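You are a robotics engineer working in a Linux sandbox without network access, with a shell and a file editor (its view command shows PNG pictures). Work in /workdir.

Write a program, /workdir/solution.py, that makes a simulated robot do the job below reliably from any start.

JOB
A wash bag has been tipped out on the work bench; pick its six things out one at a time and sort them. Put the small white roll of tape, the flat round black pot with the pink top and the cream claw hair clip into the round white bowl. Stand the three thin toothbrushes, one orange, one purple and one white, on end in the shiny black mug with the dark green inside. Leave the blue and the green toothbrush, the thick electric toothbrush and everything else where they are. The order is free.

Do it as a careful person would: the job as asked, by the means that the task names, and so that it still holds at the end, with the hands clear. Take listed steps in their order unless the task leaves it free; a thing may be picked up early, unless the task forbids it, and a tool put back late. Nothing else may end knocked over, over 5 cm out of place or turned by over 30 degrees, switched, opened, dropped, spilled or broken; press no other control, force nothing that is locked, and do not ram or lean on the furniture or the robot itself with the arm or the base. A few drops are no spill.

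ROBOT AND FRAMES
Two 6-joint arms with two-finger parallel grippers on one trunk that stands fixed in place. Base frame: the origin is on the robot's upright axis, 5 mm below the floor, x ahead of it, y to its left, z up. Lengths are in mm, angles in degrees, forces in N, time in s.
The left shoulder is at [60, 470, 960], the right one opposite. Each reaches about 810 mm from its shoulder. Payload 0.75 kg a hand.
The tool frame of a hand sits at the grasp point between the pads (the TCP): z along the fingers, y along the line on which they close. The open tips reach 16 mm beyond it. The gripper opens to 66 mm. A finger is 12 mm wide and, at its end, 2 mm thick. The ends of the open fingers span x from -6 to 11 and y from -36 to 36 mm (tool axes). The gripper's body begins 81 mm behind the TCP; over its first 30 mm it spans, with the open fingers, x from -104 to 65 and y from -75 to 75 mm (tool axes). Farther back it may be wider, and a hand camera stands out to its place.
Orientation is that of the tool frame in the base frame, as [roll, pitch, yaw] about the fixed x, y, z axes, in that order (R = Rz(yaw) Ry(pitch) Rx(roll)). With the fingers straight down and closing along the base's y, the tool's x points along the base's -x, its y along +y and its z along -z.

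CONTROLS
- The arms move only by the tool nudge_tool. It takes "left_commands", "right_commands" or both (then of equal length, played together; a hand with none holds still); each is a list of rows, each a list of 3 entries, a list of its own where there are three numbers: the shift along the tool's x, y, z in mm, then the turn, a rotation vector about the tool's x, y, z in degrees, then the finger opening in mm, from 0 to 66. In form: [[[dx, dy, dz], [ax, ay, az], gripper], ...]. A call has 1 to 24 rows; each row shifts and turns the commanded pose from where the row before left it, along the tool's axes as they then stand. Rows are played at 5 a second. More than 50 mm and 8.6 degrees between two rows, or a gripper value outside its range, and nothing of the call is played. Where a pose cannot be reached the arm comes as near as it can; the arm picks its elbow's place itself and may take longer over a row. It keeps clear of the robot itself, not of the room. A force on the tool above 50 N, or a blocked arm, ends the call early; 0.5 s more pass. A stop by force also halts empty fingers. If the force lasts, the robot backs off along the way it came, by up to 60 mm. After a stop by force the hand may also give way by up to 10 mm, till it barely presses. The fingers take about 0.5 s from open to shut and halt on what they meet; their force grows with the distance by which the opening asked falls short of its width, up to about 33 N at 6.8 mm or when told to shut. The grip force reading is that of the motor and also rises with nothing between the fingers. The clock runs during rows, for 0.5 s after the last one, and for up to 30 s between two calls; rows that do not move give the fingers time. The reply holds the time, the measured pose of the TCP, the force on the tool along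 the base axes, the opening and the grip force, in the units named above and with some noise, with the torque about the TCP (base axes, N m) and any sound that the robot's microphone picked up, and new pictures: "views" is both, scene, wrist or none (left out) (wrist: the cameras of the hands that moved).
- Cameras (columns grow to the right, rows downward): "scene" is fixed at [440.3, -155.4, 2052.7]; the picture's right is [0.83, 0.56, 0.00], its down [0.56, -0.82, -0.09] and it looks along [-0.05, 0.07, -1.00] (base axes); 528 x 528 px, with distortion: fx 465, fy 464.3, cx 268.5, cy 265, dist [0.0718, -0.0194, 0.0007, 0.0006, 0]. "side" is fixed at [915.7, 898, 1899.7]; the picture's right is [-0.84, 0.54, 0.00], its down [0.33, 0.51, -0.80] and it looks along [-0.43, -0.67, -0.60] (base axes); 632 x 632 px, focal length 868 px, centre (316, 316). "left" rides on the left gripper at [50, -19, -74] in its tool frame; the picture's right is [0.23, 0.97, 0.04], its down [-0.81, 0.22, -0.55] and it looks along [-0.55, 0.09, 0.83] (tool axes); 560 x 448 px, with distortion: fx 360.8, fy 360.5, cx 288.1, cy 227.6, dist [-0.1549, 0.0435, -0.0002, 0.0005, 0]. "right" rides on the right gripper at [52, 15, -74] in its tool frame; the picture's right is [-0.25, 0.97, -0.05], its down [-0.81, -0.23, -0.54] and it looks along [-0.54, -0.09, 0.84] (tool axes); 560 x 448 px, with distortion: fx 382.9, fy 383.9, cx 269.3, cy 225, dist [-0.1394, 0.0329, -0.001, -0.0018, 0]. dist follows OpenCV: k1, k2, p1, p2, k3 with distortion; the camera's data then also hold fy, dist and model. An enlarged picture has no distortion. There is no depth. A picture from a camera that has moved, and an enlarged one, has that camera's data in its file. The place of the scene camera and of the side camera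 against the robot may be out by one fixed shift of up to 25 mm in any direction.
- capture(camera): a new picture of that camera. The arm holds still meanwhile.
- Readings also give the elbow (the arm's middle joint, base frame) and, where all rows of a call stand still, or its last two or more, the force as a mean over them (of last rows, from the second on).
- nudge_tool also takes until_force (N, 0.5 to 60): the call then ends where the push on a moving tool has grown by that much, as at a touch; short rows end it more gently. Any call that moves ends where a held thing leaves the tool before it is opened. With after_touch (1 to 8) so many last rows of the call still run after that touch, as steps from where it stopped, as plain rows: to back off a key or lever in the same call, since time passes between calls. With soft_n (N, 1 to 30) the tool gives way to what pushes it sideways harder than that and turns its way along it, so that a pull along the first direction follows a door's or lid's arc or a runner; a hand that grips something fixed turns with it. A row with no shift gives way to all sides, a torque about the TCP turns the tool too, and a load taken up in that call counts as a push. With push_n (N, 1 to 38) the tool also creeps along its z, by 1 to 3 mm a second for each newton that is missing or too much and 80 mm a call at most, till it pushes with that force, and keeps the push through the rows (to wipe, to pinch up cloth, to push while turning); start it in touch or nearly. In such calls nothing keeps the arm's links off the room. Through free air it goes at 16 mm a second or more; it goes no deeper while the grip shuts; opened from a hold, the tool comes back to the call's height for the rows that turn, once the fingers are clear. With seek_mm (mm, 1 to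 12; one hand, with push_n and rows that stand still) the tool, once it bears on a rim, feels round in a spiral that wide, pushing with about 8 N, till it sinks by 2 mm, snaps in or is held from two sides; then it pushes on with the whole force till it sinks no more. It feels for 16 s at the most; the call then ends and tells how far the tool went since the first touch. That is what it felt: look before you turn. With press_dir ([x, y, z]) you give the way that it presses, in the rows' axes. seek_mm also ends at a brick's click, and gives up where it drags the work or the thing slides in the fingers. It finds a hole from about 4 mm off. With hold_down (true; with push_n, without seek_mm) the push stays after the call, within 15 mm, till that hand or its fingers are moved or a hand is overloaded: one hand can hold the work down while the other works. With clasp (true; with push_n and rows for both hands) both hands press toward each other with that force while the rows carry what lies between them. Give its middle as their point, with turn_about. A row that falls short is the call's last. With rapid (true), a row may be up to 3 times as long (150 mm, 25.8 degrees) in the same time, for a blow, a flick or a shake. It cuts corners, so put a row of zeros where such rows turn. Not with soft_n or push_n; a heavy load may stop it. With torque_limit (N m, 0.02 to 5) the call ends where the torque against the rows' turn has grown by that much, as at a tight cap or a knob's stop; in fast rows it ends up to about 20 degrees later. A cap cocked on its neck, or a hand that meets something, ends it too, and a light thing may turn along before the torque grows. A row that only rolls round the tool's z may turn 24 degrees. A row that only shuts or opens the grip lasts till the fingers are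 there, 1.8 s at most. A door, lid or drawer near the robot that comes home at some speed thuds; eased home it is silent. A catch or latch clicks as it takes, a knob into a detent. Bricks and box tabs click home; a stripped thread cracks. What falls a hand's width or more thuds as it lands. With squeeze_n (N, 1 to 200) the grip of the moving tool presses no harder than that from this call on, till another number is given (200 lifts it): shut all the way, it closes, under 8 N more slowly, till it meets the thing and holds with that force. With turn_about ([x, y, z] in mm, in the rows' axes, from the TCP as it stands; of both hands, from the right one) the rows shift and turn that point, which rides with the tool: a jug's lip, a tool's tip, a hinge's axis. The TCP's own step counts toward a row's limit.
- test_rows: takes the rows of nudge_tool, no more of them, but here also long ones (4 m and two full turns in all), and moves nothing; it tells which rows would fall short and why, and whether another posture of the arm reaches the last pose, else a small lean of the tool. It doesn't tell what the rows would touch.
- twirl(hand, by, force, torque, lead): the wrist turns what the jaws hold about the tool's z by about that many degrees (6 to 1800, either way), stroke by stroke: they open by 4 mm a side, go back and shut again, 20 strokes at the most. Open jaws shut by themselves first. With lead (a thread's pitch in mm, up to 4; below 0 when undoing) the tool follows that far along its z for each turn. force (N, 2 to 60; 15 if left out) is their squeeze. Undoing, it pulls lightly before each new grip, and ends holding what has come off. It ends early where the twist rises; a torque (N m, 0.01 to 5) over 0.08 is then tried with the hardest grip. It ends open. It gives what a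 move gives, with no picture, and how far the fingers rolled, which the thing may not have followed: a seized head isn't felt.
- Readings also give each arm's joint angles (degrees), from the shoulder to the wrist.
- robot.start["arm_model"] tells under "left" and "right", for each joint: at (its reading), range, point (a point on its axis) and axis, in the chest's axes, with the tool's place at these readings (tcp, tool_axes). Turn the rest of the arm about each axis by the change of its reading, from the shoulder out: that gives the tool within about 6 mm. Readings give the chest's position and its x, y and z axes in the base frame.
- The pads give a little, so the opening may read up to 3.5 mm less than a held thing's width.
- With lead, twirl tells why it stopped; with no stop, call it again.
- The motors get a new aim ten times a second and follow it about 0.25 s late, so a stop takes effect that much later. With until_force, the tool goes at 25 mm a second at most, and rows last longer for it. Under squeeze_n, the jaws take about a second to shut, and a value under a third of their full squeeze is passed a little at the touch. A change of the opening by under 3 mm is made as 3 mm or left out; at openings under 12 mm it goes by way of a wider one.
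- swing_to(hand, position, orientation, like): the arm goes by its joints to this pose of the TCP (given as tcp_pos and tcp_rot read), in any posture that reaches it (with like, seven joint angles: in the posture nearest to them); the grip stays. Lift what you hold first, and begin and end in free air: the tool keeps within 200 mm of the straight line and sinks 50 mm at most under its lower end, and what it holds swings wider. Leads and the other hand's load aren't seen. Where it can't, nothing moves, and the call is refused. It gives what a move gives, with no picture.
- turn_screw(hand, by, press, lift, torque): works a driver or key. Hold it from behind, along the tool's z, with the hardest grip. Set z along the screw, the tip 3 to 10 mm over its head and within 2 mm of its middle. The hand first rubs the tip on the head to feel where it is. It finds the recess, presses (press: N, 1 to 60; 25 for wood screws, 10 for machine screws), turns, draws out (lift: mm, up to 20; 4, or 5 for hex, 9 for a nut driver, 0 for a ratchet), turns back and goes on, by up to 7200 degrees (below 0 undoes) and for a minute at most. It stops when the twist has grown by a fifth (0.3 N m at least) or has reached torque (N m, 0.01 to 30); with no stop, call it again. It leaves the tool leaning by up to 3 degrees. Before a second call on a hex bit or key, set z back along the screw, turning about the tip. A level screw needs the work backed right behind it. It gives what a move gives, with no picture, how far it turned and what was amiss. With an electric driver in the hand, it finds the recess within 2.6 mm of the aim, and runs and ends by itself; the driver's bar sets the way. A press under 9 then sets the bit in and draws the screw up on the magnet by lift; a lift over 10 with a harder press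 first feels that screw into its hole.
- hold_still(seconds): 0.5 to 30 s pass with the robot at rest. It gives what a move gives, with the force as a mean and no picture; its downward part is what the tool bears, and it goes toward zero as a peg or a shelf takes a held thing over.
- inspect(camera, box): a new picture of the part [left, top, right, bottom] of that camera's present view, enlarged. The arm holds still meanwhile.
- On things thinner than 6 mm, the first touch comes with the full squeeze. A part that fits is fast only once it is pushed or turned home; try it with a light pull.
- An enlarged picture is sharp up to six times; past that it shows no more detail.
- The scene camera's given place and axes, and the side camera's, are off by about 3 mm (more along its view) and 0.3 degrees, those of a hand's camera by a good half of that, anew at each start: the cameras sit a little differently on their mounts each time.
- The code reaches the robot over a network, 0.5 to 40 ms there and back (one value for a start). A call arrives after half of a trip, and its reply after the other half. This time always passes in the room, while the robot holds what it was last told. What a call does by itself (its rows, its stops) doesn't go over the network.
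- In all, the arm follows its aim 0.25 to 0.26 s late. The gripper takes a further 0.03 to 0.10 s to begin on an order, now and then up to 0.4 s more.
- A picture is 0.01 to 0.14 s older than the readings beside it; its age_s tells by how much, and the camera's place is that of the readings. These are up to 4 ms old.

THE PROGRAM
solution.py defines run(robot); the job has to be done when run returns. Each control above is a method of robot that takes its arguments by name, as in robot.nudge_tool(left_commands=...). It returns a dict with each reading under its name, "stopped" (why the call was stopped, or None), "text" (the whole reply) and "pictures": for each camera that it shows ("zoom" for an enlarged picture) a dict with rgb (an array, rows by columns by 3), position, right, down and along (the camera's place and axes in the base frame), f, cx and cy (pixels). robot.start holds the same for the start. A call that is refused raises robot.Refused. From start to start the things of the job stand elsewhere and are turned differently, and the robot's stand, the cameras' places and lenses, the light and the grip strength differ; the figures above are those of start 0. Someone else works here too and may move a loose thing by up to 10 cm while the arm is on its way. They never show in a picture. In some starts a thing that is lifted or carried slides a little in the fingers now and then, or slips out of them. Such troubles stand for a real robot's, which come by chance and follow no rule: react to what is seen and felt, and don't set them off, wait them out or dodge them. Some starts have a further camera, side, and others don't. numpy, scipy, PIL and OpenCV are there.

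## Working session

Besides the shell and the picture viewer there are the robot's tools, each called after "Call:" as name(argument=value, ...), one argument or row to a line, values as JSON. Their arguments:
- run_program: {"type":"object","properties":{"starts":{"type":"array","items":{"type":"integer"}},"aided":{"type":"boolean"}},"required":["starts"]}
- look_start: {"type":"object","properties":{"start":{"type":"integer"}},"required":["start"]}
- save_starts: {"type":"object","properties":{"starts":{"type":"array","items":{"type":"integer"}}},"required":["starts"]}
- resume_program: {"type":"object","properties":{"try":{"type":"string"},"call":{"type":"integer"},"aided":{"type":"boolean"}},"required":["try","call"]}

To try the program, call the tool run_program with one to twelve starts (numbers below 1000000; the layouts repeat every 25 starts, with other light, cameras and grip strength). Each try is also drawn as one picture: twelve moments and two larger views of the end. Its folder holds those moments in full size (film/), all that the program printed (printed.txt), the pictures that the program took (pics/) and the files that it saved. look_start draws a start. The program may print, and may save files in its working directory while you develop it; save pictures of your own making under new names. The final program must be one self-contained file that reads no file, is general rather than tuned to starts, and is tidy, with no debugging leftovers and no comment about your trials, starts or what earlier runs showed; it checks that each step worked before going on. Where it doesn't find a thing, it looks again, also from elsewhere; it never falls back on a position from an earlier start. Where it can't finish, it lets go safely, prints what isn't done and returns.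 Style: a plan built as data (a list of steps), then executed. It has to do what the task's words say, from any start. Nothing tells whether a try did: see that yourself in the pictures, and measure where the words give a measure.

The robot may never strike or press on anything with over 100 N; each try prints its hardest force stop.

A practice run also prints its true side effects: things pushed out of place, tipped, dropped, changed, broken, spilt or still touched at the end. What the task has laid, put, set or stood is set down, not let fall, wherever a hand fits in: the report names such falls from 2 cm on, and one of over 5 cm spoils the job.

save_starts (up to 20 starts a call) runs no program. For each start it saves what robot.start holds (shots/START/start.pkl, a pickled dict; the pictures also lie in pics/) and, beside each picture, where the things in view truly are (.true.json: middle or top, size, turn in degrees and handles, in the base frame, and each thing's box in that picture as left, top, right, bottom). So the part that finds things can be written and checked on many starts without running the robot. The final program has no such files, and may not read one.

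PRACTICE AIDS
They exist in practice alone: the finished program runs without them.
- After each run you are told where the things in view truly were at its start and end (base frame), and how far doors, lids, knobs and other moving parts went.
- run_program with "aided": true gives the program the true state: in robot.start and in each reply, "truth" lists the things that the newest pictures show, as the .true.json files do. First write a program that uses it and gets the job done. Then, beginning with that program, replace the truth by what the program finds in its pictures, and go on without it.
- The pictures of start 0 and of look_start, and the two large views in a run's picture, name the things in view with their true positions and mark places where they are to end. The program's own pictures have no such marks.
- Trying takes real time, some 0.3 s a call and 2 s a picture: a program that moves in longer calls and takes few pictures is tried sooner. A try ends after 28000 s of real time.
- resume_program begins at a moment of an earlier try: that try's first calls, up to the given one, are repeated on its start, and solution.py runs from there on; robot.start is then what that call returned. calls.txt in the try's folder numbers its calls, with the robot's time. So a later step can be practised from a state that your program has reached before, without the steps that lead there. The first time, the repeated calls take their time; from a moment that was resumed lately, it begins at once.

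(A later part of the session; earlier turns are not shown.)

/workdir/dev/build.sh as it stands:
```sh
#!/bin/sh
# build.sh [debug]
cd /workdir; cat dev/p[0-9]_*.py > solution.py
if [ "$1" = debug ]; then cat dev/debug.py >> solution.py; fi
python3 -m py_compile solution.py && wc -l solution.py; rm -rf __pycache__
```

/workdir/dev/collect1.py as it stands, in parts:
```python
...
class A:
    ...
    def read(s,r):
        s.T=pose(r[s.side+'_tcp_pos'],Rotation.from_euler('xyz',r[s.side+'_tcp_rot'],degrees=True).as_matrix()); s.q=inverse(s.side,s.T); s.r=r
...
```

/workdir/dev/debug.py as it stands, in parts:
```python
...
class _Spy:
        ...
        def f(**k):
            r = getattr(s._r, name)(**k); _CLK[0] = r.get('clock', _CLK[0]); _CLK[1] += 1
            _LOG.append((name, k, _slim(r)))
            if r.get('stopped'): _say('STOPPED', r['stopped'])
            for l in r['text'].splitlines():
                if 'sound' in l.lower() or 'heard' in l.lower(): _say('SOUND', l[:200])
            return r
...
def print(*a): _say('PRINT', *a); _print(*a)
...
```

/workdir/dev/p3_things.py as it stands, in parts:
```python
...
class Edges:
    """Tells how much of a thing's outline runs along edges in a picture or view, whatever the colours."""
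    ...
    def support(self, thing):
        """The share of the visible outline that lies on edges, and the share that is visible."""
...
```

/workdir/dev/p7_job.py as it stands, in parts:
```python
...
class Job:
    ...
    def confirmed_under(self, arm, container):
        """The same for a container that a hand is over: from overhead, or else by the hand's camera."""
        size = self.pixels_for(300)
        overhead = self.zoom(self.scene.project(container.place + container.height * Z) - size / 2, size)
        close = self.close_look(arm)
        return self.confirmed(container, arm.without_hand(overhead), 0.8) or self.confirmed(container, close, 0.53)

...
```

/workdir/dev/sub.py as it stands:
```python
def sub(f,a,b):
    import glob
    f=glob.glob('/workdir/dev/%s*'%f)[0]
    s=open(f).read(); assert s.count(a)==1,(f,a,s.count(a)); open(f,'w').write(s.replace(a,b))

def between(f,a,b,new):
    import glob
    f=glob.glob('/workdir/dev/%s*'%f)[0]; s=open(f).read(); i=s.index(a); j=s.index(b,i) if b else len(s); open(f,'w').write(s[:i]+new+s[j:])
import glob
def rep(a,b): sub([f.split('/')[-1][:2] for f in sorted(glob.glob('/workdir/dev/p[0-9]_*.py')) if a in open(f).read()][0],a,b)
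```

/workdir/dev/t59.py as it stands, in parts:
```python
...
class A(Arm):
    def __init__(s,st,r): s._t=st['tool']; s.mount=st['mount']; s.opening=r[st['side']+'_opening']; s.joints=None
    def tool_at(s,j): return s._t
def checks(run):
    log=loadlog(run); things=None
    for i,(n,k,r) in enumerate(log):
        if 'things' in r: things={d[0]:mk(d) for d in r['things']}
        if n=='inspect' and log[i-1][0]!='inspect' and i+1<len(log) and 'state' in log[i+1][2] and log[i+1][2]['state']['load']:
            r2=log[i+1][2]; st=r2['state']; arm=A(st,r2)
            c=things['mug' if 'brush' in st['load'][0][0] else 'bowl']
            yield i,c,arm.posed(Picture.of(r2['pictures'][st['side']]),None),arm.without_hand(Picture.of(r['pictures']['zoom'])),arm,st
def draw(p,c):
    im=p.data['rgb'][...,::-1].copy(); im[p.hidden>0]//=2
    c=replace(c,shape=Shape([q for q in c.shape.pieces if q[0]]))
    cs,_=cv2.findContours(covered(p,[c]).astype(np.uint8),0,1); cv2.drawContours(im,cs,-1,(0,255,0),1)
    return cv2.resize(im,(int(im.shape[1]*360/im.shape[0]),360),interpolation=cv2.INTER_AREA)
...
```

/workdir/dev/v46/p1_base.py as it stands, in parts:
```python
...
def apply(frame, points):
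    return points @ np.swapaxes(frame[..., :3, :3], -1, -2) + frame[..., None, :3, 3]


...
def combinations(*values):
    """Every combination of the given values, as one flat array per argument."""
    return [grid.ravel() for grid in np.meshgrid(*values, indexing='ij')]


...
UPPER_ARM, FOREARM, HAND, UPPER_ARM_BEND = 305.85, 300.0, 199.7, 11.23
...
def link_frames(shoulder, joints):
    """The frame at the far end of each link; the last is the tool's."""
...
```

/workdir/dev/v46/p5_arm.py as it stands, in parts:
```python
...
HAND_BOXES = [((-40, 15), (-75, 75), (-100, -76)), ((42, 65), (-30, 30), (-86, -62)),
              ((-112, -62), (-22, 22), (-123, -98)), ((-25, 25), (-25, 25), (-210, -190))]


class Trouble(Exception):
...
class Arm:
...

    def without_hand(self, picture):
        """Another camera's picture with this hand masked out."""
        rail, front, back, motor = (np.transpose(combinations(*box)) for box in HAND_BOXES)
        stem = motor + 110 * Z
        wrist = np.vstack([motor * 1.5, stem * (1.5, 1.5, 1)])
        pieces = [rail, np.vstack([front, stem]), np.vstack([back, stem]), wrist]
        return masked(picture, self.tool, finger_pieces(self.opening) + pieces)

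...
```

Call:
run_program(
  starts=[621,618,12,31],
  aided=true,
)

```text
start 621: the program ran to its end; ended at 415 s after 306 calls; force stops 0; side effects: hair clip was let fall 2 cm into its place; picture: runs/038_start621/film.png
truly, at the start (base frame, mm): tape roll middle [466.0, -37.0, 912.0], turned 92.0 degrees; washing bowl middle [383.0, 155.0, 927.0], turned -82.0 degrees; gel pot middle [333.0, -34.0, 904.0], turned 19.0 degrees; hair clip middle [366.0, -210.0, 915.0], turned 146.0 degrees; toothbrush middle [513.0, -64.0, 902.0], turned 88.0 degrees; tooth mug middle [521.0, -298.0, 946.0], turned 80.0 degrees; toothbrush middle [479.0, -52.0, 902.0], turned 88.0 degrees; toothbrush middle [443.0, -66.0, 902.0], turned 94.0 degrees; cleaning cloth middle [403.0, 538.0, 897.0], its own corners [[502.0, 474.0, 897.0], [469.0, 632.0, 897.0], [310.0, 602.0, 897.0], [343.0, 443.0, 898.0]], 100% lying open; fifth hair clip jaw middle [377.0, -199.0, 915.0], turned to -0.0 degrees (shut 0.0, open 45.0); folded glasses middle [443.0, 723.0, 915.0], turned -98.0 degrees; comb middle [575.0, 339.0, 896.0], turned -116.0 degrees; water jug middle [653.0, 559.0, 957.0], turned 85.0 degrees; scarf ring middle [596.0, 671.0, 902.0], turned 92.0 degrees; battery drawer middle [473.0, 572.0, 757.0], slid to 0.0 (shut 0.0, open 340.0)
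truly, at the end (base frame, mm): tape roll middle [384.0, 131.0, 907.0], turned 31.0 degrees; washing bowl middle [383.0, 154.0, 927.0], turned -82.0 degrees; gel pot middle [403.0, 137.0, 925.0], turned -10.0 degrees; hair clip middle [355.0, 157.0, 931.0], turned -105.0 degrees; toothbrush middle [535.0, -280.0, 981.0], turned 25.0 degrees; tooth mug middle [523.0, -299.0, 946.0], turned 80.0 degrees; toothbrush middle [546.0, -289.0, 983.0], turned 23.0 degrees; toothbrush middle [542.0, -316.0, 979.0], turned -10.0 degrees; cleaning cloth middle [403.0, 538.0, 897.0], its own corners [[502.0, 474.0, 897.0], [469.0, 632.0, 897.0], [310.0, 602.0, 897.0], [343.0, 443.0, 898.0]], 100% lying open; second monday morning lid middle [393.0, -782.0, 916.0], turned to -0.0 degrees (shut 0.0, open 115.0); second tuesday morning lid middle [396.0, -811.0, 916.0], turned to -0.0 degrees (shut 0.0, open 115.0); second wednesday morning lid middle [398.0, -839.0, 916.0], turned to -0.0 degrees (shut 0.0, open 115.0); second thursday morning lid middle [401.0, -868.0, 916.0], turned to -0.0 degrees (shut 0.0, open 115.0); tablet middle [579.0, -510.0, 901.0], turned -79.0 degrees; tablet middle [585.0, -540.0, 901.0], turned -79.0 degrees; tablet middle [591.0, -571.0, 901.0], turned -79.0 degrees
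truly, parts that move: fifth hair clip jaw turns from 0 (shut) to 45 (open) degrees: -0 at the start, -0 to 45 on the way, -0 at the end; battery drawer slides from 0 (shut) to 340 (open) mm: 0 at the start, 0 to 0 on the way, 0 at the end; second monday morning lid turns from 0 (shut) to 115 (open) degrees: -0 at the start, -0 to -0 on the way, -0 at the end; second tuesday morning lid turns from 0 (shut) to 115 (open) degrees: -0 at the start, -0 to -0 on the way, -0 at the end; second wednesday morning lid turns from 0 (shut) to 115 (open) degrees: -0 at the start, -0 to -0 on the way, -0 at the end; second thursday morning lid turns from 0 (shut) to 115 (open) degrees: -0 at the start, -0 to -0 on the way, -0 at the end; battery tester slider slides from 0 (shut) to 14 (open) mm: -0 at the start, -0 to -0 on the way, -0 at the end; pill crusher lever turns from -75 (shut) to 0 (open) degrees: -75 at the start, -75 to -75 on the way, -75 at the end
the bowl is no longer where it was
the mug is no longer where it was
stopped in row 7 (right hand): the held thing left the tool; the commanded pose is now the measured one

start 618: the program ran to its end; ended at 426 s after 331 calls; force stops 0; side effects: none; picture: runs/038_start618/film.png
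truly, at the start (base frame, mm): tape roll middle [454.0, -17.0, 911.0], turned 96.0 degrees; washing bowl middle [434.0, 210.0, 923.0], turned -53.0 degrees; gel pot middle [342.0, -6.0, 902.0], turned -141.0 degrees; hair clip middle [338.0, -159.0, 913.0], turned -122.0 degrees; toothbrush middle [528.0, -86.0, 901.0], turned -69.0 degrees; tooth mug middle [542.0, -391.0, 946.0], turned 110.0 degrees; toothbrush middle [468.0, -49.0, 901.0], turned 98.0 degrees; toothbrush middle [431.0, -47.0, 901.0], turned 93.0 degrees; fifth hair clip jaw middle [327.0, -150.0, 912.0], turned to -0.0 degrees (shut 0.0, open 45.0); cleaning cloth middle [346.0, 557.0, 897.0], its own corners [[450.0, 500.0, 897.0], [404.0, 657.0, 897.0], [245.0, 613.0, 896.0], [292.0, 456.0, 897.0]], 100% lying open; saline bottle cap middle [624.0, -156.0, 1005.0], turned -118.0 degrees; water jug middle [577.0, 528.0, 956.0], turned 102.0 degrees; folded glasses middle [371.0, 747.0, 915.0], turned -94.0 degrees; saline bottle middle [624.0, -156.0, 952.0], turned -118.0 degrees; comb middle [564.0, 340.0, 896.0], turned -75.0 degrees; scarf ring middle [529.0, 714.0, 902.0], turned 96.0 degrees
truly, at the end (base frame, mm): tape roll middle [420.0, 195.0, 906.0], turned 37.0 degrees; washing bowl middle [434.0, 210.0, 923.0], turned -53.0 degrees; gel pot middle [446.0, 226.0, 915.0], turned -136.0 degrees; hair clip middle [464.0, 238.0, 936.0], turned -49.0 degrees; toothbrush middle [524.0, -409.0, 981.0], turned -98.0 degrees; tooth mug middle [541.0, -391.0, 946.0], turned 110.0 degrees; toothbrush middle [560.0, -381.0, 977.0], turned 28.0 degrees; toothbrush middle [564.0, -393.0, 981.0], turned 25.0 degrees; cleaning cloth middle [346.0, 557.0, 897.0], its own corners [[450.0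, 500.0, 897.0], [404.0, 657.0, 897.0], [245.0, 613.0, 896.0], [292.0, 456.0, 897.0]], 100% lying open; folded glasses middle [371.0, 747.0, 915.0], turned -94.0 degrees; second monday morning lid middle [444.0, -783.0, 915.0], turned to -0.0 degrees (shut 0.0, open 115.0); water jug middle [577.0, 528.0, 956.0], turned 102.0 degrees; second tuesday morning lid middle [449.0, -810.0, 915.0], turned to -0.0 degrees (shut 0.0, open 115.0); scarf ring middle [529.0, 714.0, 902.0], turned 96.0 degrees; second wednesday morning lid middle [454.0, -837.0, 915.0], turned to -0.0 degrees (shut 0.0, open 115.0); fifth hair clip jaw middle [453.0, 232.0, 941.0], turned to -0.0 degrees (shut 0.0, open 45.0)
truly, parts that move: fifth hair clip jaw turns from 0 (shut) to 45 (open) degrees: -0 at the start, -0 to -0 on the way, -0 at the end; battery tester slider slides from 0 (shut) to 15 (open) mm: -0 at the start, -0 to -0 on the way, -0 at the end; second monday morning lid turns from 0 (shut) to 115 (open) degrees: -0 at the start, -0 to -0 on the way, -0 at the end; second tuesday morning lid turns from 0 (shut) to 115 (open) degrees: -0 at the start, -0 to -0 on the way, -0 at the end; second wednesday morning lid turns from 0 (shut) to 115 (open) degrees: -0 at the start, -0 to -0 on the way, -0 at the end; second thursday morning lid turns from 0 (shut) to 115 (open) degrees: -0 at the start, -0 to -0 on the way, -0 at the end; pill crusher lever turns from -75 (shut) to 0 (open) degrees: -75 at the start, -75 to -75 on the way, -75 at the end; dental drawer slides from 0 (shut) to 345 (open) mm: 0 at the start, 0 to 0 on the way, 0 at the end
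the bowl is no longer where it was
the bowl is no longer where it was
the mug is no longer where it was

start 12: the program ran to its end; ended at 437 s after 320 calls; force stops 0; side effects: none; picture: runs/038_start12/film.png
truly, at the start (base frame, mm): tape roll middle [496.0, 53.0, 920.0], turned 96.0 degrees; washing bowl middle [434.0, 267.0, 937.0], turned 83.0 degrees; gel pot middle [418.0, 63.0, 912.0], turned -179.0 degrees; hair clip middle [414.0, -42.0, 924.0], turned 77.0 degrees; toothbrush middle [529.0, 32.0, 910.0], turned 97.0 degrees; tooth mug middle [537.0, -179.0, 955.0], turned 89.0 degrees; toothbrush middle [496.0, 29.0, 910.0], turned 96.0 degrees; toothbrush middle [458.0, 36.0, 910.0], turned 94.0 degrees; second monday morning lid middle [461.0, -712.0, 924.0], turned to -0.0 degrees (shut 0.0, open 115.0); fifth hair clip jaw middle [430.0, -48.0, 924.0], turned to -0.0 degrees (shut 0.0, open 45.0); second tuesday morning lid middle [466.0, -740.0, 924.0], turned to -0.0 degrees (shut 0.0, open 115.0); second wednesday morning lid middle [471.0, -768.0, 924.0], turned to -0.0 degrees (shut 0.0, open 115.0); rechargeable battery middle [611.0, 205.0, 914.0], turned -84.0 degrees; second thursday morning lid middle [476.0, -796.0, 924.0], turned to -0.0 degrees (shut 0.0, open 115.0); rechargeable battery middle [640.0, 208.0, 914.0], turned -84.0 degrees; morning pill organiser middle [479.0, -795.0, 912.0], turned -80.0 degrees
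truly, at the end (base frame, mm): tape roll middle [455.0, 252.0, 915.0], turned 69.0 degrees; washing bowl middle [433.0, 268.0, 937.0], turned 83.0 degrees; gel pot middle [418.0, 284.0, 925.0], turned 127.0 degrees; hair clip middle [410.0, 294.0, 955.0], turned -144.0 degrees; toothbrush middle [557.0, -201.0, 994.0], turned 1.0 degrees; tooth mug middle [537.0, -180.0, 955.0], turned 89.0 degrees; toothbrush middle [548.0, -161.0, 988.0], turned 41.0 degrees; toothbrush middle [565.0, -176.0, 991.0], turned 48.0 degrees; cleaning cloth middle [360.0, 635.0, 905.0], its own corners [[466.0, 577.0, 905.0], [419.0, 736.0, 905.0], [259.0, 691.0, 905.0], [306.0, 533.0, 906.0]], 100% lying open; second monday morning lid middle [461.0, -712.0, 924.0], turned to -0.0 degrees (shut 0.0, open 115.0); fifth hair clip jaw middle [404.0, 307.0, 950.0], turned to -0.0 degrees (shut 0.0, open 45.0); second tuesday morning lid middle [466.0, -740.0, 924.0], turned to -0.0 degrees (shut 0.0, open 115.0); second wednesday morning lid middle [471.0, -768.0, 924.0], turned to -0.0 degrees (shut 0.0, open 115.0); second thursday morning lid middle [476.0, -796.0, 924.0], turned to -0.0 degrees (shut 0.0, open 115.0); morning pill organiser middle [479.0, -795.0, 912.0], turned -80.0 degrees
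truly, parts that move: second monday morning lid turns from 0 (shut) to 115 (open) degrees: -0 at the start, -0 to -0 on the way, -0 at the end; fifth hair clip jaw turns from 0 (shut) to 45 (open) degrees: -0 at the start, -0 to -0 on the way, -0 at the end; second tuesday morning lid turns from 0 (shut) to 115 (open) degrees: -0 at the start, -0 to -0 on the way, -0 at the end; second wednesday morning lid turns from 0 (shut) to 115 (open) degrees: -0 at the start, -0 to -0 on the way, -0 at the end; second thursday morning lid turns from 0 (shut) to 115 (open) degrees: -0 at the start, -0 to -0 on the way, -0 at the end; second friday morning lid turns from 0 (shut) to 115 (open) degrees: -0 at the start, -0 to -0 on the way, -0 at the end; pill crusher lever turns from -75 (shut) to 0 (open) degrees: -75 at the start, -75 to -75 on the way, -75 at the end; battery tester slider slides from 0 (shut) to 15 (open) mm: -0 at the start, -0 to -0 on the way, -0 at the end
the bowl is no longer where it was
the mug is no longer where it was

start 31: the program ran to its end; ended at 358 s after 270 calls; force stops 0; side effects: none; picture: runs/038_start31/film.png
truly, at the start (base frame, mm): tape roll middle [425.0, -84.0, 851.0], turned 91.0 degrees; washing bowl middle [428.0, 214.0, 866.0], turned -51.0 degrees; gel pot middle [362.0, 43.0, 844.0], turned -15.0 degrees; hair clip middle [307.0, -147.0, 855.0], turned 10.0 degrees; toothbrush middle [505.0, -139.0, 842.0], turned -87.0 degrees; tooth mug middle [371.0, -348.0, 883.0], turned 91.0 degrees; toothbrush middle [454.0, -110.0, 842.0], turned 98.0 degrees; toothbrush middle [409.0, -103.0, 842.0], turned 88.0 degrees; fifth hair clip jaw middle [307.0, -162.0, 855.0], turned to -0.0 degrees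 (shut 0.0, open 45.0); saline bottle cap middle [585.0, -215.0, 933.0], turned -82.0 degrees; saline bottle middle [585.0, -215.0, 886.0], turned -82.0 degrees; rechargeable battery middle [596.0, 52.0, 846.0], turned -76.0 degrees; pill crusher lever middle [634.0, -361.0, 928.0], turned to -75.0 degrees (shut -75.0, open 0.0); rechargeable battery middle [625.0, 60.0, 846.0], turned -76.0 degrees; dental drawer middle [448.0, 23.0, 706.0], slid to 0.0 (shut 0.0, open 320.0); battery tester middle [644.0, -86.0, 849.0], turned -78.0 degrees
truly, at the end (base frame, mm): tape roll middle [429.0, 238.0, 847.0], turned -119.0 degrees; washing bowl middle [428.0, 214.0, 866.0], turned -51.0 degrees; gel pot middle [412.0, 200.0, 856.0], turned 104.0 degrees; hair clip middle [454.0, 214.0, 877.0], turned 107.0 degrees; toothbrush middle [350.0, -370.0, 921.0], turned -85.0 degrees; tooth mug middle [371.0, -348.0, 883.0], turned 91.0 degrees; toothbrush middle [392.0, -349.0, 916.0], turned -36.0 degrees; toothbrush middle [377.0, -370.0, 916.0], turned -109.0 degrees; folded glasses middle [414.0, 629.0, 855.0], turned -99.0 degrees; cleaning cloth middle [375.0, 456.0, 837.0], its own corners [[467.0, 394.0, 837.0], [437.0, 543.0, 837.0], [287.0, 517.0, 837.0], [317.0, 367.0, 838.0]], 100% lying open; second monday morning lid middle [350.0, -790.0, 854.0], turned to -0.0 degrees (shut 0.0, open 115.0); second tuesday morning lid middle [352.0, -816.0, 854.0], turned to -0.0 degrees (shut 0.0, open 115.0); tablet middle [523.0, -549.0, 841.0], turned -63.0 degrees; second wednesday morning lid middle [355.0, -842.0, 854.0], turned to -0.0 degrees (shut 0.0, open 115.0); water jug middle [542.0, 383.0, 898.0], turned 48.0 degrees; tablet dish middle [552.0, -567.0,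 840.0], turned -63.0 degrees
truly, parts that move: fifth hair clip jaw turns from 0 (shut) to 45 (open) degrees: -0 at the start, -0 to 5.1 on the way, -0 at the end; pill crusher lever turns from -75 (shut) to 0 (open) degrees: -75 at the start, -75 to -75 on the way, -75 at the end; dental drawer slides from 0 (shut) to 320 (open) mm: 0 at the start, 0 to 0 on the way, 0 at the end; battery tester slider slides from 0 (shut) to 14 (open) mm: -0 at the start, -0 to -0 on the way, -0 at the end; tablet drawer slides from 0 (shut) to 320 (open) mm: 0 at the start, 0 to 0 on the way, 0 at the end; second monday morning lid turns from 0 (shut) to 115 (open) degrees: -0 at the start, -0 to -0 on the way, -0 at the end; second tuesday morning lid turns from 0 (shut) to 115 (open) degrees: -0 at the start, -0 to -0 on the way, -0 at the end; second wednesday morning lid turns from 0 (shut) to 115 (open) degrees: -0 at the start, -0 to -0 on the way, -0 at the end
the bowl is no longer where it was
the mug is no longer where it was
```

```bash
cd /workdir && sh dev/build.sh; grep -H "bare\|INJECT\|PRINT\|snapped bowl" runs/038*/debug.txt | cut -c6-150
```

```text
1563 solution.py
038_start12/debug.txt:[45 84s]   snapped bowl [-0.3  0.1  0. ] 0.98 vis 0.66 was 0.97
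038_start12/debug.txt:[62 97s] INJECT bowl
038_start12/debug.txt:[65 107s]   bare 0.62
038_start12/debug.txt:[65 107s] PRINT the bowl is no longer where it was
038_start12/debug.txt:[90 137s]   snapped bowl [-0.3  0.1  0. ] 0.98 vis 0.58 was 0.97
038_start12/debug.txt:[120 176s]   snapped bowl [-0.2  0.   0. ] 0.97 vis 0.77 was 0.96
038_start12/debug.txt:[196 269s] INJECT mug
038_start12/debug.txt:[198 280s]   bare 0.95
038_start12/debug.txt:[198 280s] PRINT the mug is no longer where it was
038_start31/debug.txt:[46 84s]   snapped bowl [0.  0.2 0. ] 0.98 vis 0.41 was 0.97
038_start31/debug.txt:[64 97s] INJECT bowl
038_start31/debug.txt:[66 107s]   bare 0.33
038_start31/debug.txt:[66 107s] PRINT the bowl is no longer where it was
038_start31/debug.txt:[87 135s]   snapped bowl [-0.1  0.2  0. ] 0.98 vis 0.55 was 0.97
038_start31/debug.txt:[148 209s]   snapped bowl [-0.   0.2  0. ] 0.98 vis 0.52 was 0.97
038_start31/debug.txt:[198 266s] INJECT mug
038_start31/debug.txt:[200 275s]   bare 1.00
038_start31/debug.txt:[200 275s] PRINT the mug is no longer where it was
038_start618/debug.txt:[42 71s]   snapped bowl [-0.1  0.3  0. ] 0.99 vis 0.38 was 0.98
038_start618/debug.txt:[60 83s] INJECT bowl
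038_start618/debug.txt:[62 91s]   bare 0.65
038_start618/debug.txt:[62 91s] PRINT the bowl is no longer where it was
038_start618/debug.txt:[86 118s]   snapped bowl [-0.1  0.1  0. ] 0.99 vis 0.45 was 0.98
038_start618/debug.txt:[144 191s]   snapped bowl [0.2 0.1 0. ] 0.60 vis 0.32 was 0.59
038_start618/debug.txt:[144 191s] PRINT the bowl is no longer where it was
038_start618/debug.txt:[179 243s]   snapped bowl [0.  0.2 0. ] 0.98 vis 0.71 was 0.98
038_start618/debug.txt:[226 295s] INJECT mug
038_start618/debug.txt:[228 307s]   bare 0.44
038_start618/debug.txt:[228 307s] PRINT the mug is no longer where it was
038_start621/debug.txt:[42 80s]   snapped bowl [-0.1  0.2  0. ] 0.98 vis 0.56 was 0.97
038_start621/debug.txt:[59 93s] INJECT bowl
038_start621/debug.txt:[61 101s]   bare 0.65
038_start621/debug.txt:[61 101s] PRINT the bowl is no longer where it was
038_start621/debug.txt:[85 128s]   snapped bowl [-0.1  0.1  0. ] 0.98 vis 0.33 was 0.98
038_start621/debug.txt:[114 161s]   snapped bowl [-0.1 -0.   0. ] 0.98 vis 0.73 was 0.98
038_start621/debug.txt:[165 222s] INJECT mug
038_start621/debug.txt:[167 232s]   bare 0.66
038_start621/debug.txt:[167 232s] PRINT the mug is no longer where it was
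038_start621/debug.txt:[238 328s] PRINT stopped in row 7 (right hand): the held thing left the tool; the commanded pose is now the measured one
```

```bash
cd /workdir && python - <<'E'
exec(open('dev/sub.py').read())
rep('''    def without_hand(self, picture):
        """Another camera's picture with this hand masked out."""
        rail, front, back, motor = (np.transpose(combinations(*box)) for box in HAND_BOXES)
        stem = motor + 110 * Z
        wrist = np.vstack([motor * 1.5, stem * (1.5, 1.5, 1)])
        pieces = [rail, np.vstack([front, stem]), np.vstack([back, stem]), wrist]
''','''    def masked_out(self, picture):
        """Another camera's picture with this hand and its forearm masked out."""
        rail, front, back, motor = (np.transpose(combinations(*box)) for box in HAND_BOXES)
        stem = motor + 110 * Z
        wrist = np.vstack([motor, stem]) * (1.5, 1.5, 1)
        links = link_frames(np.zeros(3), self.joints)
        forearm = apply(np.linalg.inv(links[-1]) @ links[3], np.transpose(combinations(*FOREARM_BOX)))
        pieces = [rail, np.vstack([front, stem]), np.vstack([back, stem]), wrist, forearm]
''')
rep("arm.without_hand(overhead)","arm.masked_out(overhead)")
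rep('''((-25, 25), (-25, 25), (-210, -190))]
''','''((-25, 25), (-25, 25), (-210, -190))]
FOREARM_BOX = ((-30, 30), (-35, 35), (-FOREARM, 25))  # the same in the frame at the forearm's far end
''')
E
sed -i 's/arm.without_hand/arm.masked_out/; s/s.joints=None/s.joints=inverse(SHOULDERS[st["side"]],rpose(r,st["side"]))/' dev/t59.py
cat > dev/t63.py <<'E'
__name__='x'; exec(open('/workdir/dev/t59.py').read())
rows=[]
for run in [f.split('/')[-2] for p in sys.argv[1:] for f in sorted(glob.glob(f'/workdir/runs/{p}*/log.pkl'))]:
    for i,c,hand,over,arm,st in checks(run):
        s=Edges(over).support(c); rows.append((-(0.9-s[0])*s[1],run,i,c.name,s,draw(over,c)))
rows.sort(key=lambda r:r[0]); print(len(rows),np.mean([r[4][1]<.2 for r in rows]))
for r in rows[:8]: print(r[1:4],'%.2f/%.2f'%r[4])
pick=[r for r in rows if r[1]=='038_start618' and r[2]==143]+rows[:7]
print(pick[0][1:5])
cv2.imwrite('/tmp/c.png',np.vstack([np.hstack([r[-1] for r in pick[j:j+4]]) for j in (0,4)]))
E
OMP_NUM_THREADS=1 python dev/t63.py 018 023 024 026 030 032 038
```

```text
231 0.021645021645021644
('023_start402', 265, 'mug') 0.81/0.89
('030_start1022', 245, 'mug') 0.80/0.64
('018_start316', 279, 'mug') 0.83/0.93
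('038_start621', 288, 'mug') 0.83/0.93
('018_start305', 271, 'mug') 0.83/0.90
('018_start309', 226, 'mug') 0.84/0.93
('023_start1012', 257, 'mug') 0.85/0.93
('038_start12', 302, 'mug') 0.85/0.93
('038_start618', 143, 'bowl', (np.float32(0.97507304), np.float32(0.2576659)))
```

View /tmp/c.png

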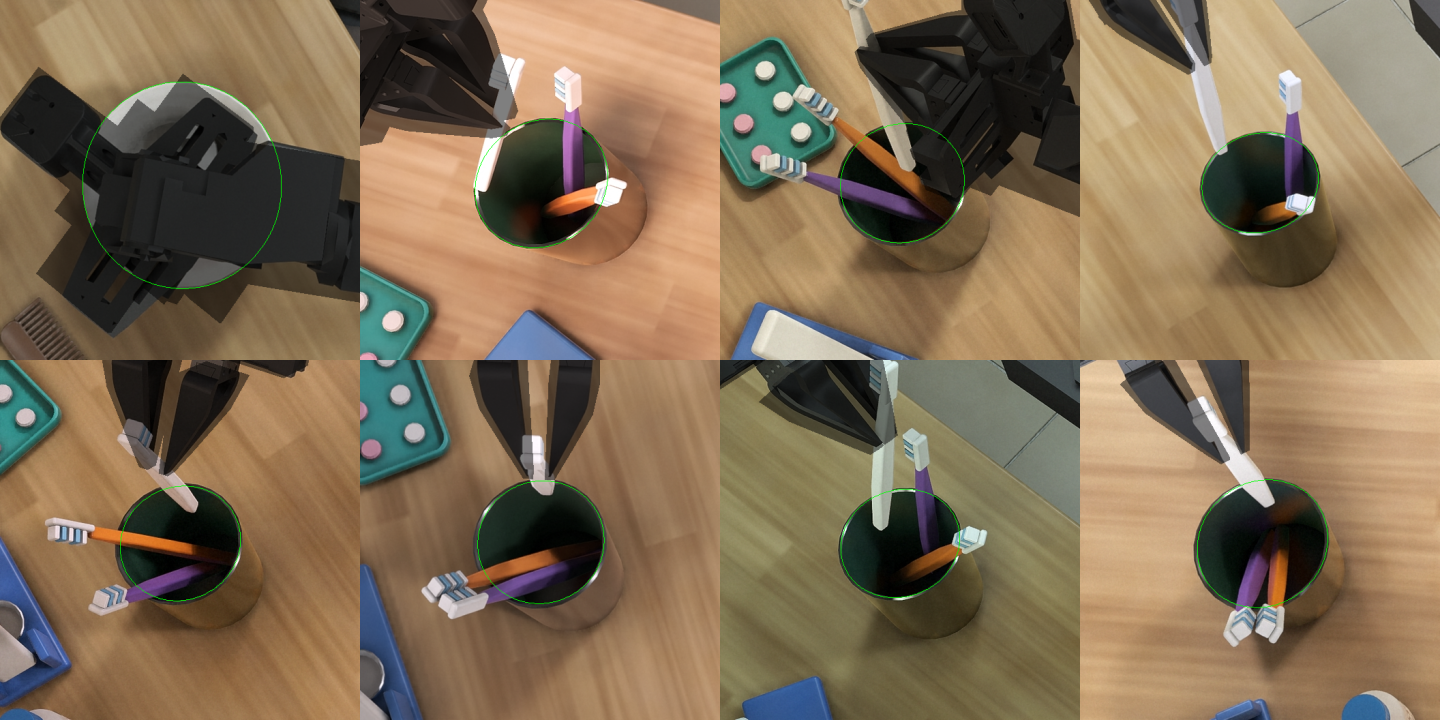

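```bash
cd /workdir && sh dev/build.sh && awk 'length>120' solution.py; grep -c "DEBUG\|INJECT" solution.py
```

```text
1566 solution.py
0
```

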